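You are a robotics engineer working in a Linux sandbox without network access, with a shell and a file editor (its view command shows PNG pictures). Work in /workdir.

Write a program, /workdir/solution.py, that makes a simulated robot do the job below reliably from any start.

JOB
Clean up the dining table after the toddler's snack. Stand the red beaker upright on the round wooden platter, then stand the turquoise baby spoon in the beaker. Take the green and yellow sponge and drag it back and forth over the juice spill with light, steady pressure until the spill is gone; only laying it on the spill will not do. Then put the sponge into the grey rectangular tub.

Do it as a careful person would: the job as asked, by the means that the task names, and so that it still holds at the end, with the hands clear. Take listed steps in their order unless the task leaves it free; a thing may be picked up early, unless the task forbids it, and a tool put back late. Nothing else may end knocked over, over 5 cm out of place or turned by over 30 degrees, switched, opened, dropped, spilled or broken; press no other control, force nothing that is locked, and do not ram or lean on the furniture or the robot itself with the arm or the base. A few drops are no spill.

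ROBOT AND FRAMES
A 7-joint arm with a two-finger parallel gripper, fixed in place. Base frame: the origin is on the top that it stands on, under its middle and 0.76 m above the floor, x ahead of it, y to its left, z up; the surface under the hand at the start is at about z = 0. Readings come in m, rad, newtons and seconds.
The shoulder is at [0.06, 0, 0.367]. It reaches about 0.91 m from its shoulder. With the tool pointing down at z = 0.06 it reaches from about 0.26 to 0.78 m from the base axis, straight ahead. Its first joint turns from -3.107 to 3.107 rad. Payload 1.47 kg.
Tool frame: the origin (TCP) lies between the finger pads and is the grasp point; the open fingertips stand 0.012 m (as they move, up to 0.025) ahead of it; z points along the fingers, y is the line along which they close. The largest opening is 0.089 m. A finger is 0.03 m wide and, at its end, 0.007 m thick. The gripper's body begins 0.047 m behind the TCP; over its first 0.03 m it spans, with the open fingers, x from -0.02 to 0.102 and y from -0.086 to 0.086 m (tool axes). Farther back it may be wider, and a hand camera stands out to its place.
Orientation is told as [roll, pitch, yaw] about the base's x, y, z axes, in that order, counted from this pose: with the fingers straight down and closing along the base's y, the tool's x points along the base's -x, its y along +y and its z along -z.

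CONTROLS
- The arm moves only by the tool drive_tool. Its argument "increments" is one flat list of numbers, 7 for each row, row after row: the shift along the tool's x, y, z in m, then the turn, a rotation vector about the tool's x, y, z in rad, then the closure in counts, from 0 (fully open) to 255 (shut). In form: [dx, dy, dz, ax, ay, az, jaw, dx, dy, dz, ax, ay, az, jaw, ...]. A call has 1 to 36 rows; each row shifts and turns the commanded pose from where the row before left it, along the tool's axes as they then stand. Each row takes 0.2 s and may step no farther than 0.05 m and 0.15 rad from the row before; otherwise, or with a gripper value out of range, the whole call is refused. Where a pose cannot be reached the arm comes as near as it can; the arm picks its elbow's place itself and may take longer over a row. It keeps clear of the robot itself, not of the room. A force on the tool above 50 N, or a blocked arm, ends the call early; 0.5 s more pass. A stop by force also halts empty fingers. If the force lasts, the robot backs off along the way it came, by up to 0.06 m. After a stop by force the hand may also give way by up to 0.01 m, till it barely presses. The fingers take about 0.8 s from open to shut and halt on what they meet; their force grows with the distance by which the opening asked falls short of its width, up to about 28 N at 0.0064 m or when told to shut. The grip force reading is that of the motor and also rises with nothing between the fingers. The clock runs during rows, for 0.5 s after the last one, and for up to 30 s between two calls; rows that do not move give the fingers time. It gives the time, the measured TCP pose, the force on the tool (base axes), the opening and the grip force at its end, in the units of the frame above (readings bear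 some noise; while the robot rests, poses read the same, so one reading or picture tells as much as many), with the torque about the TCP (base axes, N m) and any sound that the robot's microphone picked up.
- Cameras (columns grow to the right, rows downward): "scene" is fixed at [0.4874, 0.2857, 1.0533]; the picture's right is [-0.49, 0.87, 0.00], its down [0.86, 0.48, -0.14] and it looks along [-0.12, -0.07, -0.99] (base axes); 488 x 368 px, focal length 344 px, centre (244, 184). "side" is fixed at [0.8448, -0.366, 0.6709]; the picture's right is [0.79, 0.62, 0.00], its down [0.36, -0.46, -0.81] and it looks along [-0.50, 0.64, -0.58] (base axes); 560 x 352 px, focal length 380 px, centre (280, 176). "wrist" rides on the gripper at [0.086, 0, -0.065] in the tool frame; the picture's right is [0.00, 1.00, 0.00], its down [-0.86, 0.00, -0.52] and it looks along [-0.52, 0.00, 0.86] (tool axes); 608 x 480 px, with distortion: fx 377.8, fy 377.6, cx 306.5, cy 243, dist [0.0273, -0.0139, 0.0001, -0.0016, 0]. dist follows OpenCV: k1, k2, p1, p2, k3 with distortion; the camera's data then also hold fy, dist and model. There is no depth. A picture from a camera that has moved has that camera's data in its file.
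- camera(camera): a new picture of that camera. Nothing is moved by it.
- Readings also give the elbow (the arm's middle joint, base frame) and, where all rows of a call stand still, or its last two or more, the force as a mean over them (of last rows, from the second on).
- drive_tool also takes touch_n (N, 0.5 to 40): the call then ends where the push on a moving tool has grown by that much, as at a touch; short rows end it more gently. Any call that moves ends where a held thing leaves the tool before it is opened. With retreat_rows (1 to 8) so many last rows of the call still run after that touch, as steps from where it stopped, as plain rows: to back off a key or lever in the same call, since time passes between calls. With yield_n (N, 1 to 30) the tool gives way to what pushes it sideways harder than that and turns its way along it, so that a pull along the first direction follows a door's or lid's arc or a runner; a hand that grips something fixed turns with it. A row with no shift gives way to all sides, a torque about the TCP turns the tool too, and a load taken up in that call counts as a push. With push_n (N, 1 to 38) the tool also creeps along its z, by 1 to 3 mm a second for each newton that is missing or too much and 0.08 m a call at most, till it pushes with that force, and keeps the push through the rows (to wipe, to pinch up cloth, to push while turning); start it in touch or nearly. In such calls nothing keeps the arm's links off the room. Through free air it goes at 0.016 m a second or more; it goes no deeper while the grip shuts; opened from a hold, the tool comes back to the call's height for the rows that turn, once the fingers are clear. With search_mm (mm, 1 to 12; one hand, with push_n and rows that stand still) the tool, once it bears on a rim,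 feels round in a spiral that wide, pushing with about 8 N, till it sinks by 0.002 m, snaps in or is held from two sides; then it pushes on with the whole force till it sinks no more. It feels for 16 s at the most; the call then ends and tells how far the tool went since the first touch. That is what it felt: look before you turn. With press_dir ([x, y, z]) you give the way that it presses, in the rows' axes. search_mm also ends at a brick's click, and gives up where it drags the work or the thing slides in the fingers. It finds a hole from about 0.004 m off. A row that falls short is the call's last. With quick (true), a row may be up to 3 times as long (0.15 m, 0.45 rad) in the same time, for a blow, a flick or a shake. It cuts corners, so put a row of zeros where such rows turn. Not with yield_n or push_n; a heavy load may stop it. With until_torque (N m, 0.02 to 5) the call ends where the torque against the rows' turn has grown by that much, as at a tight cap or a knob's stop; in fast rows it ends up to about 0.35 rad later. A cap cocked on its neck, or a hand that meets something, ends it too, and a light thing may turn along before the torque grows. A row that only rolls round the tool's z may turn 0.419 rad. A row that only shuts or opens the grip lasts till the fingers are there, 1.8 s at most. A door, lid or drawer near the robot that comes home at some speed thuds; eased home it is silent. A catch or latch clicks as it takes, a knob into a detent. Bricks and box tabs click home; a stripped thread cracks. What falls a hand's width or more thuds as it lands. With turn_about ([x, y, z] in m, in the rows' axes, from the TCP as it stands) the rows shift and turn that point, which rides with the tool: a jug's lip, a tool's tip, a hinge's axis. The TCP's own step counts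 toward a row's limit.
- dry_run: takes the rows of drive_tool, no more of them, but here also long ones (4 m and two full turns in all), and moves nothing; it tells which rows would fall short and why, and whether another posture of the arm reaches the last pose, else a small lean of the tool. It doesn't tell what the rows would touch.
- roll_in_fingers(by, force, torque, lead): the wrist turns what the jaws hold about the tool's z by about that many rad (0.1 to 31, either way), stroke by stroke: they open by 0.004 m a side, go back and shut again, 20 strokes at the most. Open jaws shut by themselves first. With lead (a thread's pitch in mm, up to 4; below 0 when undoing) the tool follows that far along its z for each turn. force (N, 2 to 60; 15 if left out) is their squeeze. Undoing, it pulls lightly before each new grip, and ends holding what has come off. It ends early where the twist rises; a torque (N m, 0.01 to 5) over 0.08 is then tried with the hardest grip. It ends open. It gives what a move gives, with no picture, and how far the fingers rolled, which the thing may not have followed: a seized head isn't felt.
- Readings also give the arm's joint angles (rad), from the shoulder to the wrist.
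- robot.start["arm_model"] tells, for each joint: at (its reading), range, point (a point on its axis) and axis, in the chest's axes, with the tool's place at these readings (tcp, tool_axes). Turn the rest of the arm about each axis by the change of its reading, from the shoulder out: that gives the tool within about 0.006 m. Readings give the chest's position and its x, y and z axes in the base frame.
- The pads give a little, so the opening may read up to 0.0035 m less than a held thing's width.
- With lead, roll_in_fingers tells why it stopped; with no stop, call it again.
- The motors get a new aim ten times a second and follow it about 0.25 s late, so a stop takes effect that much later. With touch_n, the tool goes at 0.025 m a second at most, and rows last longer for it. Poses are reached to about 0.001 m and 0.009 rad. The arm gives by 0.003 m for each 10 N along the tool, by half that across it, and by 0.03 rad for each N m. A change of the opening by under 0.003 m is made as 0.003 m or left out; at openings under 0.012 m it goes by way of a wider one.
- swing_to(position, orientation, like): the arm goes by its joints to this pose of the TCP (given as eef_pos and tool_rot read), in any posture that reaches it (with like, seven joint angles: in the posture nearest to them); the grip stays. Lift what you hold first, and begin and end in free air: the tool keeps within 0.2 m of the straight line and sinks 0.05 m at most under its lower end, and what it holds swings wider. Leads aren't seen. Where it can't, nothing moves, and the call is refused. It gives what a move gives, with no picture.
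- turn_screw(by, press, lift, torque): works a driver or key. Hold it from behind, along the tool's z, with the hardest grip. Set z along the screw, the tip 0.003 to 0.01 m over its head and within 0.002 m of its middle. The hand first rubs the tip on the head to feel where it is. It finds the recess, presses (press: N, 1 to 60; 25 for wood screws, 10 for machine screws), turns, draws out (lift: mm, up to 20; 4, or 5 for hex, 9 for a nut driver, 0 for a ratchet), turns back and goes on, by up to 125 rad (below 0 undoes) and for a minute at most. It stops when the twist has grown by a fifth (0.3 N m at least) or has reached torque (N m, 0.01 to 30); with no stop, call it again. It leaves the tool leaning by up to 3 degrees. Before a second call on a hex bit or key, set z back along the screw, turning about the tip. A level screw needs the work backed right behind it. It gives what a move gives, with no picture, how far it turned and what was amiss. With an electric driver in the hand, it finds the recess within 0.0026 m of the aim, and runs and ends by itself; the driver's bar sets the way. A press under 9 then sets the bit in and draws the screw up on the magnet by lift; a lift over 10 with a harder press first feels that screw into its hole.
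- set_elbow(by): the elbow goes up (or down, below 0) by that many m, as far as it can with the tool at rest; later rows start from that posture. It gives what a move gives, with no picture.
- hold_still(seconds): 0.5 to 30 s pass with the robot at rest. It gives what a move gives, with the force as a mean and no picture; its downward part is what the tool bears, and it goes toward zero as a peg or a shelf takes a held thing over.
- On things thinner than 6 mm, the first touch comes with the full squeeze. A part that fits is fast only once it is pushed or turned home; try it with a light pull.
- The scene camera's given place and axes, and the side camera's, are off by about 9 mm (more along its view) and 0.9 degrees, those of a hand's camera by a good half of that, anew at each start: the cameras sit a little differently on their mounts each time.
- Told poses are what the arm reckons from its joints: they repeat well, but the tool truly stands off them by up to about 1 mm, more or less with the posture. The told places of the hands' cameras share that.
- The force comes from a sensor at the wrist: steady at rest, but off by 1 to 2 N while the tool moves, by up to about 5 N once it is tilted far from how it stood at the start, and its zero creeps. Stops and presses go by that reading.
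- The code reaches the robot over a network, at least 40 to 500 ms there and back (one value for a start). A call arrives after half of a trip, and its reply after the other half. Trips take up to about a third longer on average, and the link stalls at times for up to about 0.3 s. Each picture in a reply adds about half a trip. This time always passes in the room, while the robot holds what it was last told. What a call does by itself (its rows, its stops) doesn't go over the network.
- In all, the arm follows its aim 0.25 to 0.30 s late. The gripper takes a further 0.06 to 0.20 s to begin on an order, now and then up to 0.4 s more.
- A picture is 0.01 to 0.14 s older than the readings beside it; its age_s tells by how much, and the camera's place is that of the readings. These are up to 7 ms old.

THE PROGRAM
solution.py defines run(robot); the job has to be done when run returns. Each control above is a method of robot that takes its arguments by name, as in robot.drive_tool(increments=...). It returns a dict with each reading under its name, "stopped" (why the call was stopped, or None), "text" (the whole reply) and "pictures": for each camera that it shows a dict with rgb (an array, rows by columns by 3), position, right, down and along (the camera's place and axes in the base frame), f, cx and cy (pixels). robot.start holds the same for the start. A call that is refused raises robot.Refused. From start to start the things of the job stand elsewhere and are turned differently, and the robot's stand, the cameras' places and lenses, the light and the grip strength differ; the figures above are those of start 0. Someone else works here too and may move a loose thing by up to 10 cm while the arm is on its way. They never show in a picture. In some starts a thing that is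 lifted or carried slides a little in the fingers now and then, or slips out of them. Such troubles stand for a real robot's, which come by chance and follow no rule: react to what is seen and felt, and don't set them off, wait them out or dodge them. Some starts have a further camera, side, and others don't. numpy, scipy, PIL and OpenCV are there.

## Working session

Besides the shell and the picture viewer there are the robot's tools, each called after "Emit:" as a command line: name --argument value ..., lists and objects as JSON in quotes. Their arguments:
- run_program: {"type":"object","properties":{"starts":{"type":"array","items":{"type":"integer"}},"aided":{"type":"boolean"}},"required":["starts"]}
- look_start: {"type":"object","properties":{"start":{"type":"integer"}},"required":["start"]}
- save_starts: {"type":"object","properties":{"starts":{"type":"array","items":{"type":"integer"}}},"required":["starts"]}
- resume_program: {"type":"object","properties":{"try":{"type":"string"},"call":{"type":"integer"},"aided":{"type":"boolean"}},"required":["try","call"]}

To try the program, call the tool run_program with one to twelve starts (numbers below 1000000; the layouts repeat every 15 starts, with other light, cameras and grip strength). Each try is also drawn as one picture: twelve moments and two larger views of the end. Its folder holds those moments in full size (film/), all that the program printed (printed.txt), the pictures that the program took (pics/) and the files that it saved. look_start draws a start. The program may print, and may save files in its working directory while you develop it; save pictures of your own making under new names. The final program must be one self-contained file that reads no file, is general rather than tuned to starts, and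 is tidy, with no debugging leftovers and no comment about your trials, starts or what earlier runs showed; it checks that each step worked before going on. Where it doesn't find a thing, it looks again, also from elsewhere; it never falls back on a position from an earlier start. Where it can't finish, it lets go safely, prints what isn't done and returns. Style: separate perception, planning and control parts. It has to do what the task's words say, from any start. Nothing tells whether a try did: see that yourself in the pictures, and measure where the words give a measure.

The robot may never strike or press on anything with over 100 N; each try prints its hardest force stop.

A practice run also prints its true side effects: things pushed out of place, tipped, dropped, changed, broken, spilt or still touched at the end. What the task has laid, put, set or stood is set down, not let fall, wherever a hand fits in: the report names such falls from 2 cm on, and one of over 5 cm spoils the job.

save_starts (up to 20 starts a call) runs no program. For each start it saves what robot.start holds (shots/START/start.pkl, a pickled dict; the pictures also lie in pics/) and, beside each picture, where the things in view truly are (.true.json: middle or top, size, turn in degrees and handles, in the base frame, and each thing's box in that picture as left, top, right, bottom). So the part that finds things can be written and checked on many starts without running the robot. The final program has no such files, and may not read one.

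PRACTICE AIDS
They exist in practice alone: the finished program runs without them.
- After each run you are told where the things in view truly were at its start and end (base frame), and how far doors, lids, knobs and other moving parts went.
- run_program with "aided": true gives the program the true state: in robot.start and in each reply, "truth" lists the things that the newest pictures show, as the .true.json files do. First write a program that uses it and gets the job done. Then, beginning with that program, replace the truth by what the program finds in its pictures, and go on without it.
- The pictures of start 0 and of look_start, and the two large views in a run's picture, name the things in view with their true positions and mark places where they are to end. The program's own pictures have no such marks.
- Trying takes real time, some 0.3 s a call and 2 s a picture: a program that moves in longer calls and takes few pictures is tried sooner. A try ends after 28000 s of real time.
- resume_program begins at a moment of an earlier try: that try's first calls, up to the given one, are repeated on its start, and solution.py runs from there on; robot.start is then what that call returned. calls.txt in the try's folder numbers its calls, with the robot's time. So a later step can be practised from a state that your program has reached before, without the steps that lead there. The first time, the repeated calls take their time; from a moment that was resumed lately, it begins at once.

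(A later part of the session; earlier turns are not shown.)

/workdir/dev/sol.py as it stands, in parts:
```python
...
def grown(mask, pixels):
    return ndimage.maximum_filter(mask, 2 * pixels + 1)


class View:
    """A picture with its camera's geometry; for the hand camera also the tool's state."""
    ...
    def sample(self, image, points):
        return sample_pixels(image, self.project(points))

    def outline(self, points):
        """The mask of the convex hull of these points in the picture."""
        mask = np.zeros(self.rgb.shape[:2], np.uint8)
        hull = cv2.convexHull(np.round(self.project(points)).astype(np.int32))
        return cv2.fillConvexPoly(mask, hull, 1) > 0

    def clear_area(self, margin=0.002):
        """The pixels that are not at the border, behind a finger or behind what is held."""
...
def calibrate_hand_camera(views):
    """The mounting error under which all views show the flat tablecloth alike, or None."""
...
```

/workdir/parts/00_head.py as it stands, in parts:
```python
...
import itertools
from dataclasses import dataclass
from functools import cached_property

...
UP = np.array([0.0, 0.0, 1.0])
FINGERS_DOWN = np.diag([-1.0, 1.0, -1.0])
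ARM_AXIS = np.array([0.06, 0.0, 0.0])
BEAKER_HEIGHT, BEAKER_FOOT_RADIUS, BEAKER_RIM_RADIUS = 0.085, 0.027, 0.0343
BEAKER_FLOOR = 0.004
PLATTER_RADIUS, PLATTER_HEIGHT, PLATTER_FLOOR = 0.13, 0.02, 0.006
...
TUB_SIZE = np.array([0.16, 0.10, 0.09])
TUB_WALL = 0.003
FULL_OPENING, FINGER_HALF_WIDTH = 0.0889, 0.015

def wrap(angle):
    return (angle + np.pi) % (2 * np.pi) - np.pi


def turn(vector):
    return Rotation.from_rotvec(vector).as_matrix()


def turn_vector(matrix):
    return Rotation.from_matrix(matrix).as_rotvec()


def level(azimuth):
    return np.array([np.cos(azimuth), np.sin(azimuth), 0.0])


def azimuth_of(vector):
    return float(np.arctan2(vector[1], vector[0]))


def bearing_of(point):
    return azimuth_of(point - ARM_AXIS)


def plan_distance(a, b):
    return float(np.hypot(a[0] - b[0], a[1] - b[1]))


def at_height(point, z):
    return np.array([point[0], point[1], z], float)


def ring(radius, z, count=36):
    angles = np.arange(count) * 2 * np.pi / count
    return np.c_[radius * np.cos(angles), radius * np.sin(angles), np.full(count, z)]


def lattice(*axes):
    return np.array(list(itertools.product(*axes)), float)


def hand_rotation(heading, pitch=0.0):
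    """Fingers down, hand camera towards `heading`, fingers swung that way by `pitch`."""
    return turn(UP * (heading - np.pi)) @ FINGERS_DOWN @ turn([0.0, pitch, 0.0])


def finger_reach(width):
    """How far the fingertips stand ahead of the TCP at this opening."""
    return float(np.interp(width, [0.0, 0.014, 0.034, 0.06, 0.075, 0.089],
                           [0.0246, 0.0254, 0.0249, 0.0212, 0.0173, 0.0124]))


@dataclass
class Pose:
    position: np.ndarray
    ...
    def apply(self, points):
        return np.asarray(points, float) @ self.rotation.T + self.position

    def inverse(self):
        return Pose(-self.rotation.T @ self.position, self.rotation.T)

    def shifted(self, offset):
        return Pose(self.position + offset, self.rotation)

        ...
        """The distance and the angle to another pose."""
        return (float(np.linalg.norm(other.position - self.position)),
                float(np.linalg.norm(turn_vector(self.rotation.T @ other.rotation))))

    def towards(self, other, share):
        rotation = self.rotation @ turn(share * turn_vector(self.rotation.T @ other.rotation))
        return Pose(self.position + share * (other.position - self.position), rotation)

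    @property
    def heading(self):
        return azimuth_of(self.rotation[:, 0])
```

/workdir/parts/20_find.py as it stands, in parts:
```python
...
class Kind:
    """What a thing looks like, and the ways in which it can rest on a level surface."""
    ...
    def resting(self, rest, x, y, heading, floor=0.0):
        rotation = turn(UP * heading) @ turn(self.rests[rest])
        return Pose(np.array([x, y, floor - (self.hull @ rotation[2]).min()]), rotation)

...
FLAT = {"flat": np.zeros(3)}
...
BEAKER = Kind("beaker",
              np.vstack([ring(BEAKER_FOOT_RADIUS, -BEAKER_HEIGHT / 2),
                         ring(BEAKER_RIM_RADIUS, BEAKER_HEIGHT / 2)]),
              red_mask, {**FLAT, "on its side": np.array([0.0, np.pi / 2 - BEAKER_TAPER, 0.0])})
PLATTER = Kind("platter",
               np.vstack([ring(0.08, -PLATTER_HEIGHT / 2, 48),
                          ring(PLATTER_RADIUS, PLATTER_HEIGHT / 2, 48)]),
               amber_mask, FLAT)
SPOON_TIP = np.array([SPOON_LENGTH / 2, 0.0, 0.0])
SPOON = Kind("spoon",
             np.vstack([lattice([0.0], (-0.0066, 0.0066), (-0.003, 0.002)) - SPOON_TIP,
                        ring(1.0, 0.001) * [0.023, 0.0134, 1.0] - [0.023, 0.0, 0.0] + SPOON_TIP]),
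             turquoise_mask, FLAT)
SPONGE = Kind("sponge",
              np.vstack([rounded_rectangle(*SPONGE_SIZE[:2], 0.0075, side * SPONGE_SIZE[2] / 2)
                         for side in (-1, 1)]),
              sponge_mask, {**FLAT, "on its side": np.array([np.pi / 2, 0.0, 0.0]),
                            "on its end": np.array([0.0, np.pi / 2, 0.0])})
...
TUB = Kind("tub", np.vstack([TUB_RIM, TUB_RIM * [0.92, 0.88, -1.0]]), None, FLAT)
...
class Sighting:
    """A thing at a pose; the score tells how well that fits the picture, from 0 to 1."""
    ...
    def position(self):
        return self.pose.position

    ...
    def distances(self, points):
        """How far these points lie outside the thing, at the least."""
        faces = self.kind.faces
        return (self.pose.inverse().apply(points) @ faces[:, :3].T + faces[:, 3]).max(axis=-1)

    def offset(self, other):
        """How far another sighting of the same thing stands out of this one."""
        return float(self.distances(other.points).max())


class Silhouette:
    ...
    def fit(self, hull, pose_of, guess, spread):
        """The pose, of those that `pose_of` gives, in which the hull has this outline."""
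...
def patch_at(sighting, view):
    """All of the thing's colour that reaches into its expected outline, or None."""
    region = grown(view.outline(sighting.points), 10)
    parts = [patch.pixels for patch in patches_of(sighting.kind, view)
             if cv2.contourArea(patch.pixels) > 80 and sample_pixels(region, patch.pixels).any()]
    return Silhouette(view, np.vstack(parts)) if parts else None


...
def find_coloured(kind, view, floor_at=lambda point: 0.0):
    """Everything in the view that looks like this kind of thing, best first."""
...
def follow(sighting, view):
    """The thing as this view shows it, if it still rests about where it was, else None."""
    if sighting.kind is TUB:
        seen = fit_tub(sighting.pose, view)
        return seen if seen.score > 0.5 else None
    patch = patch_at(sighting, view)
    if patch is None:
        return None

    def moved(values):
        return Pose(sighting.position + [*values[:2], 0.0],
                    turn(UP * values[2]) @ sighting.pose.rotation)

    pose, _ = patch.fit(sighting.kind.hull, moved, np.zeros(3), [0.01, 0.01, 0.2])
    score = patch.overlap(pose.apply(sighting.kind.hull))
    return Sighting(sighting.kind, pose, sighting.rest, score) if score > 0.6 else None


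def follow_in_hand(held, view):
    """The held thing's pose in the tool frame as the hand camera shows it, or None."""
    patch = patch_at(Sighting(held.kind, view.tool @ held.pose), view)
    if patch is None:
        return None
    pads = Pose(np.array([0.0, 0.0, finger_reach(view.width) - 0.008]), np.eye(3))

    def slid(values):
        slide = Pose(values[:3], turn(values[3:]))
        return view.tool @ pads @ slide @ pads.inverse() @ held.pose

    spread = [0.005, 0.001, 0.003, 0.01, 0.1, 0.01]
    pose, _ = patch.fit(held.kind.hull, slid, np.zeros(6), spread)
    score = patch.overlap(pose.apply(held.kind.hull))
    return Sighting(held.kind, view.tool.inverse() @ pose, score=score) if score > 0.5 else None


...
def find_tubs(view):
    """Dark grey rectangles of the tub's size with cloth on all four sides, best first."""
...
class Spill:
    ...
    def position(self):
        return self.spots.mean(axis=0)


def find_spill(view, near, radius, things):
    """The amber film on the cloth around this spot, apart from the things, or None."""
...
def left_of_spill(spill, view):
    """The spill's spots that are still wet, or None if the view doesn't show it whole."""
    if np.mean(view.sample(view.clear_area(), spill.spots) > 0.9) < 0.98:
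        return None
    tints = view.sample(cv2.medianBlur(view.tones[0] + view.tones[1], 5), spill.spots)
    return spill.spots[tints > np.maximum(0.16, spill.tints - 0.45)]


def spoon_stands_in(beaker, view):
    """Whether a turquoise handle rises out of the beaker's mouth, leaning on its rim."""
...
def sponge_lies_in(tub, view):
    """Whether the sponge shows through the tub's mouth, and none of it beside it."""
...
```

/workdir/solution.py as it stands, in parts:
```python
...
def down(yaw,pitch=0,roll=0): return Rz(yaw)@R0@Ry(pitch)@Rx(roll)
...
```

```bash
cd /workdir && python - <<'E'
p='parts/20_find.py';s=open(p).read()
s=s.replace('''    @property
    def floor(self):
        return float(self.points[:, 2].min())
''','''    @property
    def floor(self):
        return float(self.points[:, 2].min())

    @property
    def heading(self):
        return azimuth_of(self.pose.rotation @ turn(self.kind.rests[self.rest])[0])

    def placed(self, frame):
        """The same thing, with its pose taken as told in that frame."""
        return replace(self, pose=frame @ self.pose)
''')
s=s.replace("return Sighting(sighting.kind, pose, sighting.rest, score) if score > 0.6 else None","return replace(sighting, pose=pose, score=score) if score > 0.6 else None")
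s=s.replace("patch = patch_at(Sighting(held.kind, view.tool @ held.pose), view)","patch = patch_at(held.placed(view.tool), view)")
s=s.replace("return Sighting(held.kind, view.tool.inverse() @ pose, score=score) if score > 0.5 else None","return replace(held, pose=view.tool.inverse() @ pose, score=score) if score > 0.5 else None")
s=s.replace('''@dataclass
class Spill:''','''def find(kind, view, floor_at):
    if kind is TUB:
        return find_tubs(view)
    return find_coloured(kind, view) if kind is PLATTER else find_coloured(kind, view, floor_at)


@dataclass
class Spill:''')
open(p,'w').write(s)
p='parts/00_head.py';s=open(p).read()
s=s.replace("from dataclasses import dataclass","from dataclasses import dataclass, replace")
s=s.replace('''def ring(''','''def ramp(value, start, end):
    """0 up to `start`, then growing so that it is 1 at `end`."""
    return max(0.0, float((value - start) / (end - start)))


def ring(''')
s=s.replace('''        return azimuth_of(self.rotation[:, 0])

''','''        return azimuth_of(self.rotation[:, 0])


def pose_with(local, point, rotation):
    """The pose, so turned, that brings one of its own points to a point of the room."""
    return Pose(point - rotation @ np.asarray(local, float), rotation)

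''')
open(p,'w').write(s)
E
cat > parts/30_plan.py <<'E'
# ======================================================================================
# Planning
# ======================================================================================

SHOULDER = ARM_AXIS + 0.367 * UP
WRIST_LENGTH, WRIST_OFFSET = 0.247, 0.076
HAND_CAMERA = np.array([0.086, 0.0, -0.065])
ROBOT_BODY = [Sighting(Kind("robot", hull, None, FLAT), Pose(np.zeros(3), np.eye(3))) for hull in (
    lattice((-0.14, 0.14), (-0.12, 0.22), (0.07, 0.102)),
    np.vstack([ring(0.09, 0.1, 12), ring(0.09, 0.45, 12)]) + ARM_AXIS,
    np.vstack([ring(0.04, 0.1, 12), ring(0.04, 0.6, 12)]) + [-0.1, 0.18, 0.0])]
EMPTY_CRUISE, LOADED_CRUISE = 0.165, 0.04


class Table:
    """What is known of the table: where the things and the spill were last seen."""

    def __init__(self):
        self.things = {}
        self.spill = None
        self.area = lattice((0.06, 0.3), (-0.1, 0.1))

    def note(self, sighting):
        """Records a thing; where the job's things stand, the arm has room to work."""
        self.things[sighting.kind] = sighting
        points = np.vstack([self.area, sighting.points[:, :2]])
        self.area = points[ConvexHull(points).vertices]
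        return sighting

    @property
    def middle(self):
        moments = cv2.moments(self.area.astype(np.float32))
        centre = np.array([moments["m10"], moments["m01"], 0.0]) / moments["m00"]
        return ARM_AXIS + level(bearing_of(centre)) * max(plan_distance(centre, ARM_AXIS), 0.4)

    def overhang(self, points):
        """How far these points stand out over parts of the room that are not known."""
        sides = ConvexHull(self.area).equations
        return float((np.atleast_2d(points)[:, :2] @ sides[:, :2].T + sides[:, 2]).max())

    def floor_at(self, point):
        platter = self.things.get(PLATTER)
        distance = plan_distance(point, platter.position) if platter else np.inf
        return float(np.interp(distance, (0.08, PLATTER_RADIUS), (PLATTER_FLOOR, PLATTER_HEIGHT),
                               right=0.0))

    def clearance(self, points, apart_from=()):
        """The least distance from these points to the robot's body and to the things."""
        others = [thing for kind, thing in self.things.items() if kind not in apart_from]
        return min(float(thing.distances(points).min()) for thing in ROBOT_BODY + others)

    def free_spot(self):
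        """A dry, roomy spot of the table within easy reach."""
        def room(spot):
            wet = plan_distance(spot, self.spill.position) - 0.05 if self.spill else np.inf
            space = min(self.clearance(spot + lattice([0.0], [0.0], (0.02, 0.08))), wet, 0.11)
            cramped = ramp(plan_distance(spot, ARM_AXIS), 0.35, 0.2)
            return space - 0.05 * cramped - max(self.overhang(spot) + 0.1, 0.0)

        steps = np.linspace(-0.2, 0.2, 17)
        spots = self.middle + lattice(steps, steps, [0.0])
        return max(spots, key=lambda spot: room(spot) - 0.02 * plan_distance(spot, spots.mean(0)))


@cache
def hand_points(width):
    """Points on the fingers, the gripper, its camera and the wrist, in the tool frame."""
    tip = finger_reach(width)
    depths = np.linspace(tip, -0.06, 8)
    bulges = np.interp(-depths, [-tip, 0.01 - tip, 0.018, 0.06], [0.007, 0.013, 0.018, 0.042])
    fingers = [lattice((-FINGER_HALF_WIDTH, FINGER_HALF_WIDTH), (y, -y), [z])
               for z, bulge in zip(depths, bulges) for y in (width / 2, width / 2 + bulge)]
    palm = lattice((-0.022, 0.022), np.linspace(-0.05, 0.05, 5), (-0.047, -0.08))
    camera = lattice((0.078, 0.113), (-0.014, 0.014), (-0.057, -0.092))
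    plug = lattice([-0.055], (-0.02, 0.02), (-0.075, -0.1, -0.12))
    wrist = [ring(0.05, z, 10) for z in np.arange(-0.12, -0.33, -0.04)]
    return np.vstack([*fingers, palm, camera, plug, *wrist])


def attitude(pose):
    """The hand's twist about its own axis and its lean, both counted from the arm's bearing."""
    bearing, axis = bearing_of(pose.position), np.cross(-UP, pose.rotation[:, 2])
    size = np.linalg.norm(axis)
    lean = axis / max(size, 1e-9) * np.arctan2(size, -pose.rotation[2, 2])
    twist = wrap(azimuth_of(turn(-lean) @ pose.rotation[:, 0]) - bearing)
    return twist, turn(-UP * bearing) @ lean


def strain(pose):
    """0 for a pose that is easy for the arm, about 1 at the end of its reach or of a joint."""
    outward = pose.apply([0.0, 0.0, -WRIST_LENGTH]) - SHOULDER
    across = outward - pose.rotation[:, 2] * (outward @ pose.rotation[:, 2])
    wrist = outward - WRIST_OFFSET * across / np.linalg.norm(across)
    return (ramp(np.linalg.norm(wrist), 0.6, 0.64) ** 2 + ramp(np.hypot(*wrist[:2]), 0.2, 0.1) ** 2
            + ramp(abs(attitude(pose)[0]), 2.3, 3.0) ** 2)


@dataclass
class Plan:
    """Poses of the tool to go through in turn, and a cost for how little they are liked."""
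    poses: list
    cost: float = 0.0

    def following(self, before, after):
        """The same plan for a thing that was seen anew."""
        change = after.pose @ before.pose.inverse()
        return Plan([change @ pose for pose in self.poses], self.cost)


class Planner:
    """Ranks plans and lays out routes for the hand as it stands, with what it holds."""

    def __init__(self, table, pose, twist, width, held):
        self.table, self.pose, self.held = table, pose, held
        self.twist = twist + wrap(attitude(pose)[0] - twist)
        self.hand = hand_points(round(width, 3))
        self.body = np.vstack([self.hand, held.points]) if held else self.hand

    def rank(self, plans, apart_from=()):
        """The plans in which the hand keeps clear of everything, best first."""
        rated = []
        for plan in plans:
            points = np.vstack([pose.apply(self.hand) for pose in plan.poses])
            behind_fingers = np.tile(self.hand[:, 2] < -0.03, len(plan.poses))
            gap = min(self.table.clearance(points, apart_from), points[behind_fingers, 2].min())
            if gap < 0.002:
                continue
            cost = (plan.cost + max(strain(pose) for pose in plan.poses) + ramp(gap, 0.025, 0.0) ** 2
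                    + ramp(self.table.overhang(points), 0.0, 0.15) ** 2
                    + 0.03 * abs(attitude(plan.poses[0])[0] - self.twist))
            rated.append(Plan(plan.poses, cost))
        return sorted(rated, key=lambda plan: plan.cost)

    def route(self, goal):
        """Up, across at a height that clears everything, round the robot's base, and down."""
        start = self.pose
        lean, (last_twist, last_lean) = attitude(start)[1], attitude(goal)
        nearest = min(0.33, *(plan_distance(end.position, ARM_AXIS) for end in (start, goal)))
        way = []
        for share in np.linspace(0.0, 1.0, 2 + int(start.gap(goal)[0] / 0.06)
                                 + int(abs(last_twist - self.twist) / 0.7)):
            point = start.towards(goal, share).position
            bearing = bearing_of(point)
            spot = ARM_AXIS + level(bearing) * max(plan_distance(point, ARM_AXIS), nearest)
            leaning = turn(turn(UP * bearing) @ (lean + share * (last_lean - lean)))
            heading = bearing + self.twist + share * (last_twist - self.twist)
            way.append(Pose(at_height(spot, point[2]), leaning @ hand_rotation(heading)))
        lowest = [pose.apply(self.body)[:, 2].min() for pose in way]
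        for height in np.arange(LOADED_CRUISE if self.held else EMPTY_CRUISE, 0.22, 0.015):
            raised = [pose.shifted(UP * max(height - low, 0.0)) for pose, low in zip(way, lowest)]
            between = [a.towards(b, share) for a, b in itertools.pairwise(raised)
                       for share in (0.17, 0.5, 0.83)]
            if self.table.clearance(np.vstack([pose.apply(self.body) for pose in between])) > 0.014:
                break
        return raised + [goal]


HEADINGS = np.radians(np.arange(0, 360, 15))


def look_pose(target, twist, pitch, distance, slant=0.41):
    """The pose from which the hand camera sees the target `slant` off the fingers' direction."""
    sight = np.array([-np.sin(slant), 0.0, np.cos(slant)])
    rotation = hand_rotation(bearing_of(target) + twist, pitch)
    return pose_with(HAND_CAMERA + distance * sight, target, rotation)


def calibration_poses(middle):
    """Overlapping looks at the cloth, turned and shifted against each other."""
    outward, sideways = level(bearing_of(middle)), level(bearing_of(middle) + np.pi / 2)
    return [look_pose(middle + out * outward + side * sideways, twist, pitch, distance)
            for out, side, twist, pitch, distance in (
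                (0.0, 0.05, -0.7, 0.1, 0.34), (0.06, 0.04, 0.0, 0.3, 0.36),
                (0.04, -0.05, 0.0, 0.2, 0.33), (0.0, -0.04, 0.7, 0.1, 0.34),
                (-0.03, 0.0, 0.0, 0.0, 0.27))]


def look_plans(points, distance, view, held):
    """Looks from above that show these points past the fingers, as they stand in `view`."""
    target, clear = points.mean(axis=0), view.clear_area(0.008)
    for twist, pitch, slant in lattice(np.linspace(-2.4, 2.4, 13), (0.0, 0.2, 0.4, 0.6, 0.8),
                                       (0.17, 0.41) if held else (0.41,)):
        pose = look_pose(target, twist, pitch, distance, slant)
        unseen = 1.0 - view.sample(clear, (view.tool @ pose.inverse()).apply(points)).mean()
        yield Plan([pose], 2.0 * unseen + 0.7 * abs(pitch - slant))


def pick_plan(grasp, back, cost=0.0):
    """Hover, grasp, lift off and come away again."""
    hover = grasp.shifted(back)
    return Plan([hover, grasp, grasp.shifted(0.012 * UP + 0.1 * back), hover], cost)


def beaker_grasps(beaker):
    """From above, just under the rim; a fallen one slanted so that it can be stood up."""
    if beaker.rest == "flat":
        point = beaker.pose.apply([0.0, 0.0, BEAKER_HEIGHT / 2 - 0.016])
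        return [pick_plan(Pose(point, hand_rotation(heading, pitch)), 0.05 * UP, abs(pitch))
                for heading, pitch in lattice(HEADINGS, (0.0, 0.3, -0.3))]
    heading = azimuth_of(-beaker.pose.rotation[:, 2])
    point = beaker.pose.apply([0.0, 0.0, BEAKER_HEIGHT / 2 - 0.022])
    return [pick_plan(pose_with([0.0, 0.0, 0.005], point, hand_rotation(heading + skew, pitch)),
                      0.075 * UP, abs(skew) + abs(pitch - 0.95))
            for skew, pitch in lattice((0.0, -0.15, 0.15), (0.85, 0.95, 1.05))]


def spoon_grasps(spoon):
    """By the handle, slanted towards the bowl, with the fingers' corners on the surface."""
    corner = [-FINGER_HALF_WIDTH, 0.0, finger_reach(0.014)]
    for along, skew, pitch in lattice((-0.048, -0.035), (0.0, -0.15, 0.15), (0.62, 0.5, 0.8, 0.95)):
        point = at_height(spoon.pose.apply([along, 0.0, 0.0]), spoon.floor)
        grasp = pose_with(corner, point, hand_rotation(spoon.heading + skew, pitch))
        yield pick_plan(grasp, 0.045 * UP, 20 * (along + 0.048) + 3 * abs(skew) + abs(pitch - 0.62))


def sponge_grasps(sponge, best_along, best_pitch):
    """Across its width, as near to the wanted place and slant as the room allows."""
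    half_length = np.ptp(sponge.points @ level(sponge.heading)) / 2
    pads = np.array([0.0, 0.0, finger_reach(0.05) - 0.008])
    corners = lattice((-FINGER_HALF_WIDTH, FINGER_HALF_WIDTH), (-0.04, 0.04), [pads[2] + 0.008])
    tips_height = max(sponge.floor + 0.005, sponge.points[:, 2].max() - 0.03)
    for flip, along, pitch, (roll, skew) in itertools.product(
            (0.0, np.pi), (0.0, -0.014, -0.028, 0.014, 0.028), (-0.25, 0.0, 0.25, 0.55, 0.85),
            ((0.0, 0.0), (0.2, 0.0), (-0.2, 0.0), (0.0, 0.25), (0.0, -0.25))):
        if abs(along) > half_length - 0.015:
            continue
        forward = level(sponge.heading + flip)
        rotation = turn(roll * forward) @ hand_rotation(azimuth_of(forward) + skew, pitch)
        grasp = pose_with(pads, sponge.position + along * forward, rotation)
        grasp = grasp.shifted(UP * (tips_height - grasp.apply(corners)[:, 2].min()))
        cost = (15 * abs(along - best_along) + 0.6 * abs(pitch - best_pitch)
                + 2.5 * abs(roll) + 1.5 * abs(skew))
        yield pick_plan(grasp, 0.045 * rotation[:, 2] / rotation[2, 2], cost)


def set_down_plans(held, spot, rest):
    """Hover and touch-down poses that leave the held thing resting on the spot."""
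    for heading in HEADINGS:
        pose = held.kind.resting(rest, *spot[:2], heading, spot[2]) @ held.pose.inverse()
        yield Plan([pose.shifted(LOADED_CRUISE * UP), pose], 0.3 * (1.0 + pose.rotation[2, 2]))


def spoon_insertions(held, beaker):
    """Hover and end poses that stand the spoon on its bowl, leaning a little."""
    foot = at_height(beaker.position, beaker.floor + BEAKER_FLOOR)
    for heading, lean in lattice(HEADINGS, (0.3, 0.4)):
        rotation = turn(UP * heading) @ turn([0.0, np.pi / 2 - lean, 0.0])
        tip = foot + 0.03 * lean * level(heading)
        pose = pose_with(SPOON_TIP, tip, rotation) @ held.pose.inverse()
        yield Plan([pose.shifted((BEAKER_HEIGHT + 0.02) * UP), pose], 3.0 * (lean - 0.3))


def wiping_plans(held, spots):
    """Hover, then the turning points of strokes to and fro that cover the spots."""
    pads = [0.0, 0.0, finger_reach(0.05) - 0.008]
    for heading in HEADINGS:
        flat = SPONGE.resting(held.rest, 0.0, 0.0, heading) @ held.pose.inverse()
        along, across = level(heading), level(heading + np.pi / 2)
        ends = (spots @ along).min() - 0.008, (spots @ along).max() + 0.008
        ends = np.mean(ends) + np.array([-1, 1, -1]) * max(np.ptp(ends) / 2, 0.03)
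        left, right = (spots @ across).min(), (spots @ across).max()
        count = 1 + int((right - left) / 0.028)
        lanes = left + (right - left) * (np.arange(count) + 0.5) / count
        strokes = [flat.shifted(end * along + lane * across - at_height(flat.apply(pads), 0.0))
                   for lane in lanes for end in ends]
        yield Plan([strokes[0].shifted(LOADED_CRUISE * UP), *strokes], 0.02 * count)


def tub_plans(held, tub):
    """Hover and release poses: the sponge lengthwise, as deep as the opened fingers fit."""
    outward = level(bearing_of(tub.position))
    hand = hand_points(RELEASE_OPENING)
    bulky = hand[hand[:, 2] < finger_reach(RELEASE_OPENING) - 0.005]
    for flip, lean, pitch in lattice((0.0, np.pi), (0.0, 0.13, 0.26, 0.39, 0.52), (-0.15, 0.0, 0.2)):
        rotation = turn(lean * np.cross(outward, UP)) @ hand_rotation(tub.heading + flip, pitch)
        length = np.cross(UP, (rotation @ held.pose.rotation @ turn(SPONGE.rests[held.rest]).T)[:, 1])
        rotation = turn(UP * wrap(2 * (tub.heading - azimuth_of(length))) / 2) @ rotation
        pose = pose_with(held.position, tub.position, rotation)
        rise = max(TUB_SIZE[2] + 0.003 - pose.apply(bulky)[:, 2].min(),
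                   TUB_WALL + 0.002 - held.placed(pose).floor)
        pose = pose.shifted(rise * UP)
        sponge = held.placed(pose)
        yield Plan([pose.shifted((TUB_SIZE[2] + 0.025 - sponge.floor) * UP), pose],
                   15.0 * sponge.position[2] + 0.3 * lean)


E
cat > parts/40_control.py <<'E'
# ======================================================================================
# Control
# ======================================================================================

FAST, CARRYING, SLOW, CREEPING = 0.04, 0.025, 0.005, 0.002
MOST_ROWS = 36


class Trouble(Exception):
    """Something went wrong that a new attempt may mend."""


class Arm:
    """Drives the robot and keeps its last readings."""

    def __init__(self, robot):
        self.robot, self.readings = robot, robot.start
        self.jaw = 0
        self.mount = np.zeros(6)

    @property
    def pose(self):
        rotation = Rotation.from_euler("xyz", self.readings["tool_rot"]).as_matrix()
        return Pose(np.array(self.readings["eef_pos"], float), rotation @ FINGERS_DOWN)

    @property
    def width(self):
        return float(self.readings["width"])

    @property
    def joints(self):
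        return list(self.readings["joint angles"])

    def _rows(self, poses, step, swing):
        rows, here = [], self.pose
        for goal in poses:
            distance, angle = here.gap(goal)
            count = int(np.ceil(max(distance / step, angle / swing, 1e-6)))
            way = [here.towards(goal, share) for share in np.linspace(0.0, 1.0, count + 1)]
            steps = [a.inverse() @ b for a, b in itertools.pairwise(way)]
            rows += [[*move.position, *turn_vector(move.rotation), self.jaw] for move in steps]
            here = goal
        return np.array(rows)

    def _drive(self, rows, **options):
        for first in range(0, len(rows), MOST_ROWS):
            increments = np.ravel(rows[first:first + MOST_ROWS]).tolist()
            self.readings = self.robot.drive_tool(increments=increments, **options)
            if self.readings["stopped"] or any(key.startswith("out of") for key in self.readings):
                return False
        return True

    def can_reach(self, poses):
        rows = self._rows(poses, 1.0, 1.5)[:MOST_ROWS]
        return "would fall short" not in self.robot.dry_run(increments=rows.ravel().tolist())["text"]

    def move(self, poses, step=FAST, **options):
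        """Goes through the poses on straight lines; tells whether it got to the end."""
        return self._drive(self._rows(poses, step, min(0.14, 4 * step)), **options)

    def feel(self, goal, force=3.0, step=SLOW):
        """Moves until the hand touches something; tells how far it then is from the goal."""
        self.move([goal], step, touch_n=force)
        return self.pose.gap(goal)[0]

    def wipe(self, poses, force):
        """Goes through the poses at the present height, pressing down steadily."""
        pose = self.pose
        way = [Pose(at_height(goal.position, pose.position[2]), pose.rotation) for goal in poses]
        return self.move(way, 0.01, push_n=force, press_dir=(-pose.rotation[2]).tolist())

    def set_opening(self, width):
        jaw = int(round(np.clip(255 * (1 - width / FULL_OPENING), 0, 255)))
        if jaw != self.jaw:
            self.jaw = jaw
            self._drive([[0.0] * 6 + [jaw]] * 2)

    def rest(self, seconds):
        self.readings = self.robot.hold_still(seconds=seconds)

    def unwind(self):
        """Brings the elbow back into the arm's plane, ending with the tool where it is."""
        pose, joints = self.pose, self.joints
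        like = [bearing_of(pose.position), 0.0, 0.0, joints[3], 0.0, abs(joints[5]), -attitude(pose)[0]]
        self.readings = self.robot.swing_to(position=self.readings["eef_pos"],
                                            orientation=self.readings["tool_rot"],
                                            like=[float(angle) for angle in like])

    def look(self):
        picture = self.robot.camera(camera="wrist")["pictures"]["wrist"]
        return View(picture, self.mount, self.pose, self.width)

    def fixed_views(self, fresh=True):
        pictures = self.robot.start["pictures"]
        for name in sorted(set(pictures) - {"wrist"}):
            yield View((self.robot.camera(camera=name)["pictures"] if fresh else pictures)[name])


E
cat > parts/50_job.py <<'E'
# ======================================================================================
# The job
# ======================================================================================

ATTEMPTS = 7
WIPING_FORCE = 4.0


class Job:
    """Joins perception, planning and control, and checks each step before the next."""

    def __init__(self, robot):
        self.arm, self.table = Arm(robot), Table()
        self.held = None
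        self.view = None
        self.calibrated = False

    # ---- moving ----

    @property
    def planner(self):
        return Planner(self.table, self.arm.pose, -self.arm.joints[6], self.arm.width, self.held)

    def move(self, poses, step=CARRYING):
        if not self.arm.move(poses, step):
            if self.held:
                self.check_hold()
            raise Trouble("the arm was stopped on its way")

    def travel(self, goal):
        self.move(self.planner.route(goal), CARRYING if self.held else FAST)

    def start_best(self, plans, apart_from=()):
        """Goes to the first pose of the best plan that the arm can follow, and returns it."""
        planner = self.planner
        for plan in planner.rank(plans, apart_from)[:20]:
            if self.arm.can_reach(planner.route(plan.poses[0]) + plan.poses[1:]):
                self.travel(plan.poses[0])
                return plan
        self.go_to_middle()
        raise Trouble("there is no clear way for the hand")

    def go_to_middle(self):
        middle = self.table.middle
        upright = hand_rotation(bearing_of(middle))
        self.travel(Pose(at_height(middle, 0.18 if self.held else 0.3), upright))
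        if not self.held and abs(self.arm.joints[2]) > 0.4:
            self.arm.unwind()

    # ---- looking ----

    def look(self):
        """A picture from the hand; of a held thing it tells how it sits, or that it is lost."""
        self.view = view = self.arm.look()
        if self.held:
            kind, last = self.held.kind, self.held.placed(view.tool)
            self.held = follow_in_hand(self.held, view) if self.arm.width > 0.004 else None
            if self.held is None or self.held.distances(np.array([0.0, 0.0, 0.012])) > 0.02:
                self.held = None
                self.table.things[kind] = Sighting(kind, kind.resting("flat", *last.position[:2], 0.0))
                raise Trouble(f"the {kind.name} is not in the fingers")
            view.covered = grown(view.outline(self.held.placed(view.tool).points), 8)
        return view

    def check_hold(self):
        self.arm.rest(0.5)
        self.look()

    def look_at(self, points, distance=0.28):
        if not self.held:
            self.arm.set_opening(FULL_OPENING)
            self.view.width, self.view.covered = FULL_OPENING, np.zeros_like(self.view.covered)
        self.start_best(look_plans(points, distance, self.view, self.held))
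        return self.look()

    def candidates(self, kind, views):
        found = [seen for view in views for seen in find(kind, view, self.table.floor_at)
                 if seen.score > 0.4 and self.table.overhang(seen.position) < 0.3]
        return sorted(found, key=lambda seen: max(self.table.overhang(seen.position), 0) - seen.score)

    def guesses(self, kind):
        """Where to look for a thing: where it was, where a fixed camera shows it, all over."""
        if kind in self.table.things:
            yield self.table.things[kind]
        yield from self.candidates(kind, self.arm.fixed_views())[:2]
        middle = self.table.middle
        for spot in middle + np.vstack([np.zeros(3), ring(0.2, 0.0, 5)]):
            if plan_distance(spot, ARM_AXIS) > 0.2 and self.table.overhang(spot) < 0.1:
                yield Sighting(kind, kind.resting("flat", *spot[:2], 0.0))
                yield from self.candidates(kind, self.arm.fixed_views())[:1]

    def locate(self, kind):
        """Finds a thing and measures its pose from near by."""
        distance = {PLATTER: 0.38, TUB: 0.26}.get(kind, 0.28)
        for guess in self.guesses(kind):
            for _ in range(2):
                found = self.candidates(kind, [self.look_at(guess.points, distance)])
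                if not found:
                    break
                if found[0].score > 0.75 and plan_distance(found[0].position, guess.position) < 0.06:
                    return self.table.note(found[0])
                guess = found[0]
        raise Trouble(f"the {kind.name} is nowhere to be seen")

    def confirm(self, thing, tolerance, way_out=()):
        """Looks whether a thing is still in its place; if not, leaves by `way_out`."""
        seen = follow(thing, self.look())
        if seen is None or thing.offset(seen) > tolerance:
            if way_out:
                self.move(way_out)
            raise Trouble(f"the {thing.kind.name} is not where it was")
        return seen

    def survey(self):
        views = list(self.arm.fixed_views(fresh=self.view is not None))
        for kind in (PLATTER, BEAKER, SPOON, SPONGE):
            found = [seen for view in views for seen in find_coloured(kind, view) if seen.score > 0.6]
            if found:
                self.table.note(max(found, key=lambda seen: seen.score))
        for tub in self.candidates(TUB, views)[:1]:
            self.table.note(tub)
        self.go_to_middle()
        looks = []
        for pose in calibration_poses(self.table.middle):
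            self.travel(pose)
            self.arm.rest(0.5)
            looks.append(self.look())
        mount = calibrate_hand_camera(looks)
        if mount is None:
            raise Trouble("the hand camera's pictures of the cloth don't agree")
        self.arm.mount = mount

    # ---- handling ----

    def pick(self, kind, grasps):
        """Finds a thing, takes it and lifts it, unless it is in the hand already."""
        if self.held:
            return
        if abs(self.arm.joints[2]) > 0.9:
            self.go_to_middle()
        thing = self.locate(kind)
        self.arm.set_opening(0.034 if kind is SPOON else FULL_OPENING)
        plan = self.start_best(grasps(thing), (kind, PLATTER) if thing.floor > 0.002 else (kind,))
        seen = self.table.note(self.confirm(thing, 0.015))
        hover, grasp, *way_out = plan.following(thing, seen).poses
        self.move([hover])
        above = grasp.shifted(0.008 * UP) if kind is SPOON else grasp
        if self.arm.feel(above) > (0.02 if kind is SPOON else 0.006):
            self.move([hover])
            raise Trouble(f"the fingers met something on their way to the {kind.name}")
        seen = self.confirm(seen, 0.006, [hover])
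        if kind is SPOON:
            self.arm.feel(grasp.shifted(-0.012 * UP), 2.0, CREEPING)
            self.move([self.arm.pose.shifted(0.0007 * UP)])
        self.grip(seen, hover)
        self.move(way_out, 0.012)
        self.look()

    def grip(self, thing, hover):
        opening = self.arm.width
        held = thing.placed(self.arm.pose.inverse())
        across = np.ptp(thing.points @ level(thing.heading + np.pi / 2))
        asked, least, most = {BEAKER: (0.06, 0.0608, 0.072), SPOON: (0.0, 0.006, 0.02),
                              SPONGE: (0.74 * across, 0.0, across)}[thing.kind]
        self.arm.set_opening(asked)
        if not least < self.arm.width < most:
            self.arm.set_opening(opening)
            self.move([hover])
            raise Trouble(f"the fingers missed the {thing.kind.name}")
        self.held = squared_up(held)
        del self.table.things[thing.kind]

    def settled_plan(self, plans, apart_from=()):
        """Like start_best, but plans anew until the held thing has come along unmoved."""
        for _ in range(4):
            before = self.held
            plan = self.start_best(plans(before), apart_from)
            self.look()
            if before.offset(self.held) < 0.005:
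                return plan
        raise Trouble(f"the {self.held.kind.name} keeps sliding in the fingers")

    def lower(self, hover, goal, slack, force=2.0):
        """Lowers the held thing until it touches, which has to be about at the goal."""
        near, beyond = goal.shifted(slack * UP), goal.shifted(-slack * UP)
        if self.arm.feel(near) > 0.004:
            self.move([hover])
            self.check_hold()
            raise Trouble(f"the {self.held.kind.name} met something on its way down")
        self.arm.feel(beyond, force, CREEPING)

    def let_go(self, opening, back):
        thing = self.held.placed(self.arm.pose)
        self.arm.set_opening(opening)
        self.held = None
        self.table.note(thing)
        self.move([self.arm.pose.shifted(back)], 0.015)

    def put_aside(self):
        """Sets the held thing down on a free spot of the table."""
        spot, rest = self.table.free_spot(), self.held.rest
        hover, goal = self.settled_plan(lambda held: set_down_plans(held, spot, rest)).poses
        self.lower(hover, goal, 0.012)
        self.let_go(FULL_OPENING, 0.06 * UP)

    # ---- the steps ----

    def beaker_is_on_platter(self):
        platter, beaker = self.locate(PLATTER), self.locate(BEAKER)
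        return beaker.rest == "flat" and plan_distance(beaker.position, platter.position) < 0.055

    def stand_beaker_on_platter(self):
        if not self.held:
            self.locate(PLATTER)
            self.pick(BEAKER, beaker_grasps)
        else:
            self.locate(PLATTER)
        platter = self.table.things[PLATTER]
        spot = at_height(platter.position, PLATTER_FLOOR)
        hover, goal = self.settled_plan(lambda held: set_down_plans(held, spot, "flat")).poses
        self.confirm(platter, 0.025)
        self.lower(hover, goal, 0.01)
        self.confirm(platter, 0.03, [hover])
        self.let_go(FULL_OPENING, 0.06 * UP)
        if not self.beaker_is_on_platter():
            raise Trouble("the beaker doesn't stand in the middle of the platter")

    def stand_spoon_in_beaker(self):
        if not self.held and spoon_stands_in(self.locate(BEAKER), self.view):
            return
        self.pick(SPOON, spoon_grasps)
        beaker = self.locate(BEAKER)
        hover, goal = self.settled_plan(lambda held: spoon_insertions(held, beaker)).poses
        self.lower(hover, goal, 0.012)
        self.confirm(beaker, 0.015, [hover])
        self.let_go(0.04, -0.07 * self.arm.pose.rotation[:, 2])
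        if not spoon_stands_in(self.locate(BEAKER), self.view):
            raise Trouble("the spoon doesn't stand in the beaker")

    def locate_spill(self):
        things = list(self.table.things.values())
        middle = self.table.middle
        rough = (find_spill(view, middle, 0.45, things) for view in self.arm.fixed_views())
        spots = itertools.chain((spill.position for spill in rough if spill),
                                middle + np.vstack([np.zeros(3), ring(0.15, 0.0, 4)]))
        for spot in spots:
            for _ in range(2):
                spill = find_spill(self.look_at(spot + ring(0.07, 0.0)), spot, 0.2, things)
                if spill is None:
                    break
                if plan_distance(spill.position, spot) < 0.04:
                    return spill
                spot = spill.position
        raise Trouble("the spill is nowhere to be seen")

    def wet_spots(self):
        spill = self.table.spill
        for distance in (0.3, 0.38):
            spots = left_of_spill(spill, self.look_at(spill.spots[::7], distance))
            if spots is not None:
                return spots
        raise Trouble("the place of the spill can't be seen whole")

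    def wipe_spill(self):
        if self.table.spill is None:
            self.locate(TUB)
            self.table.spill = self.locate_spill()
        self.pick(SPONGE, lambda sponge: sponge_grasps(sponge, 0.0, 0.25))
        spots = self.table.spill.spots
        for _ in range(4):
            hover, *strokes = self.settled_plan(lambda held: wiping_plans(held, spots)).poses
            self.lower(hover, strokes[0], 0.012)
            for first in range(0, len(strokes), 3):
                if not self.arm.wipe(strokes[first:first + 3], WIPING_FORCE):
                    break
            self.move([self.arm.pose.shifted(LOADED_CRUISE * UP)])
            self.look()
            spots = self.wet_spots()
            if len(spots) < 4:
                return
        raise Trouble("some juice is left")

    def put_sponge_in_tub(self):
        if self.held:
            self.put_aside()
        tub = self.locate(TUB)
        if sponge_lies_in(tub, self.view):
            return
        self.pick(SPONGE, lambda sponge: sponge_grasps(sponge, -0.028, 0.85))
        hover, goal = self.settled_plan(lambda held: tub_plans(held, tub), (TUB,)).poses
        self.confirm(tub, 0.008)
        if self.arm.feel(goal, 2.0) > 0.012:
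            self.move([hover])
            raise Trouble("the sponge met something on its way into the tub")
        self.confirm(tub, 0.012, [hover])
        self.let_go(RELEASE_OPENING, 0.07 * UP)
        if not sponge_lies_in(self.locate(TUB), self.view):
            raise Trouble("the sponge doesn't lie in the tub")

    def attempt(self, step, attempts=ATTEMPTS):
        for _ in range(attempts):
            try:
                step()
                return True
            except (Trouble, self.arm.robot.Refused) as trouble:
                print(f"{step.__name__.replace('_', ' ')}: {trouble}")
        return False

    def withdraw(self):
        if self.held:
            self.put_aside()
        self.go_to_middle()

    def do(self):
        steps = [self.survey, self.stand_beaker_on_platter, self.stand_spoon_in_beaker,
                 self.wipe_spill, self.put_sponge_in_tub]
        undone = list(itertools.dropwhile(self.attempt, steps))
        self.attempt(self.withdraw, 3)
        names = ", ".join(step.__name__.replace("_", " ") for step in undone)
        print(f"Not done: {names}." if undone else "The job is done.")


def run(robot):
    Job(robot).do()
E
python - <<'E'
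p='/workdir/parts/00_head.py';s=open(p).read()
s=s.replace("from functools import cached_property","from functools import cache, cached_property")
s=s.replace("FULL_OPENING, FINGER_HALF_WIDTH = 0.0889, 0.015","FULL_OPENING, RELEASE_OPENING, FINGER_HALF_WIDTH = 0.0889, 0.072, 0.015")
open(p,'w').write(s)
p='/workdir/parts/30_plan.py';s=open(p).read()
s=s.replace('''def set_down_plans(''','''def squared_up(held):
    """A thing's pose in the tool frame once the closing fingers have centred and aligned it."""
    rotation = held.pose.rotation
    if held.kind is not BEAKER or held.rest != "flat":
        across = rotation @ turn(held.kind.rests[held.rest])[1]
        rotation = turn(np.cross(across, [0.0, np.sign(across[1]), 0.0])) @ rotation
    pads = np.array([0.0, 0.0, 0.015])
    pose = pose_with(held.pose.inverse().apply(pads), pads, rotation)
    return replace(held, pose=Pose(pose.position * [1.0, 0.0, 1.0], rotation))


def set_down_plans(''')
open(p,'w').write(s)
E
cat > dev/hooks.py <<'E'


# ---- dev hooks (not in the final program) ----
import pickle as _pk, time as _tm, traceback as _tb
_LOG=[]; _N=[0]; _T={}
def _log(*a):
    s=' '.join(str(np.round(x,4).tolist()) if isinstance(x,np.ndarray) else '%.4g'%x if isinstance(x,float) else str(x) for x in a)
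    open('log.txt','a').write(s+'\n')
class _R:
    def __init__(s,r): s._r=r; s.start=r.start; s.Refused=r.Refused; s.n=0
    def __getattr__(s,name):
        f=getattr(s._r,name)
        def g(**k):
            try: r=f(**k)
            except Exception as e: _log('   REFUSED',name,e); raise
            s.n+=1
            t=r.get('truth')
            if t:
                for x in (t['things'] if isinstance(t,dict) else t): _T[x['name']]=x
            if name=='dry_run':
                if 'would fall short' in r['text']: _log('  ',s.n,'dry',r['text'][:150])
            elif name!='camera':
                _log('  ',s.n,name[:5],len(k.get('increments',[]))//7,*[f'{a}={k[a]}' for a in ('touch_n','push_n') if a in k],'t',r['t'],r['eef_pos'],'F',r['contact_force'],'w',r['width'],r['finger_force'],'J3/7 %.1f %.1f'%(r['joint angles'][2],r['joint angles'][6]),(r['stopped'] or '')[:140],*[str((a,v))[:170] for a,v in r.items() if a not in ('t','eef_pos','tool_rot','contact_force','ft_torque','width','finger_force','joint angles','elbow','stopped','text','pictures','chest position','chest axes','truth') and 'mean' not in a])
            elif k['camera']!='wrist': _log('  ',s.n,'camera',k['camera'])
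            return r
        return g
def _look(self):
    pic=self.robot.camera(camera='wrist')['pictures']['wrist']; _N[0]+=1
    _pk.dump({'pic':pic,'state':{k:v for k,v in self.readings.items() if k!='pictures'},'truth':dict(_T),'mount':self.mount,
      'held':_J[0].held and (_J[0].held.kind.name,_J[0].held.pose.position,_J[0].held.pose.rotation,_J[0].held.rest),
      'things':{k.name:(t.pose.position,t.pose.rotation,t.rest) for k,t in _J[0].table.things.items()}},open('%02d_wrist.pkl'%_N[0],'wb'))
    _log('  ',self.robot.n,'PIC',_N[0])
    return View(pic,self.mount,self.pose,self.width)
Arm.look=_look
def _d(x):
    if isinstance(x,Sighting): return '<%s %s %s rv%s s%.2f>'%(x.kind.name,x.rest,np.round(x.position,4).tolist(),np.round(np.degrees(Rotation.from_matrix(x.pose.rotation).as_euler('xyz'))).astype(int).tolist(),x.score)
    if isinstance(x,Plan): return '<plan c%.2f %s tw%.2f lean%s>'%(x.cost,np.round(x.poses[min(1,len(x.poses)-1)].position,3).tolist(),attitude(x.poses[0])[0],np.round(attitude(x.poses[0])[1][:2],2).tolist())
    if isinstance(x,Spill): return '<spill %s n%d>'%(np.round(x.position,3).tolist(),len(x.spots))
    if isinstance(x,list): return [_d(y) for y in x[:2]]
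    if isinstance(x,np.ndarray): return x if x.size<8 and x.ndim==1 else 'n%d'%len(x)
    return x
def _wrap(owner,name,enter=False):
    f=owner[name] if isinstance(owner,dict) else getattr(owner,name)
    def g(*a,**k):
        if enter: _log('>',name,*[x.name for x in a if isinstance(x,Kind)])
        t=_tm.process_time()
        try: r=f(*a,**k)
        except Trouble as e:
            if enter: _log('!',name,e)
            raise
        if not enter or r is not None: _log(' =',name,_d(r),'%.1fs'%(_tm.process_time()-t))
        return r
    g.__name__=name
    if isinstance(owner,dict): owner[name]=g
    else: setattr(owner,name,g)
for _n in ('follow','follow_in_hand','find','find_spill','left_of_spill','spoon_stands_in','sponge_lies_in','calibrate_hand_camera','squared_up'): _wrap(globals(),_n)
_wrap(Job,'start_best')
for _n in ('survey','stand_beaker_on_platter','stand_spoon_in_beaker','wipe_spill','put_sponge_in_tub','pick','locate','put_aside','let_go','withdraw'): _wrap(Job,_n,True)
_J=[None]
def run(robot):
    _J[0]=Job(_R(robot))
    try: _J[0].do()
    except Exception: _log(_tb.format_exc()); raise
E
cat > mk.sh <<'E'
#!/bin/bash
# mk.sh [final]
cd /workdir; cat parts/*.py > solution.py; [ "$1" = final ] || cat dev/hooks.py >> solution.py; python -c "import solution"
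E
chmod +x mk.sh; ./mk.sh
```

```text
(no output)
```

Emit:
run_program --starts '[4]' --aided true

```text
start 4: the program ran to its end; ended at 794 s after 689 calls; force stops 0; side effects: none; picture: runs/011_start4/film.png
truly, at the start (base frame, m): red beaker middle [0.589, -0.042, 0.043], turned 49.0 degrees; wooden platter middle [0.327, -0.344, 0.01], turned 49.0 degrees; baby spoon middle [0.696, -0.148, 0.003], turned 49.0 degrees; sponge middle [0.357, 0.047, 0.016]; sink caddy middle [0.765, -0.327, 0.045], turned 49.0 degrees
truly, at the end (base frame, m): red beaker middle [0.328, -0.342, 0.048], turned 5.0 degrees; wooden platter middle [0.327, -0.344, 0.01], turned 49.0 degrees; baby spoon middle [0.474, -0.094, 0.003], turned 16.0 degrees; sponge middle [0.357, 0.047, 0.016]; sink caddy middle [0.765, -0.327, 0.045], turned 49.0 degrees
stand spoon in beaker: the beaker is nowhere to be seen
stand spoon in beaker: the beaker is nowhere to be seen
stand spoon in beaker: the beaker is nowhere to be seen
stand spoon in beaker: the beaker is nowhere to be seen
stand spoon in beaker: the beaker is nowhere to be seen
stand spoon in beaker: the beaker is nowhere to be seen
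stand spoon in beaker: the beaker is nowhere to be seen
Not done: stand spoon in beaker, wipe spill, put sponge in tub.
```

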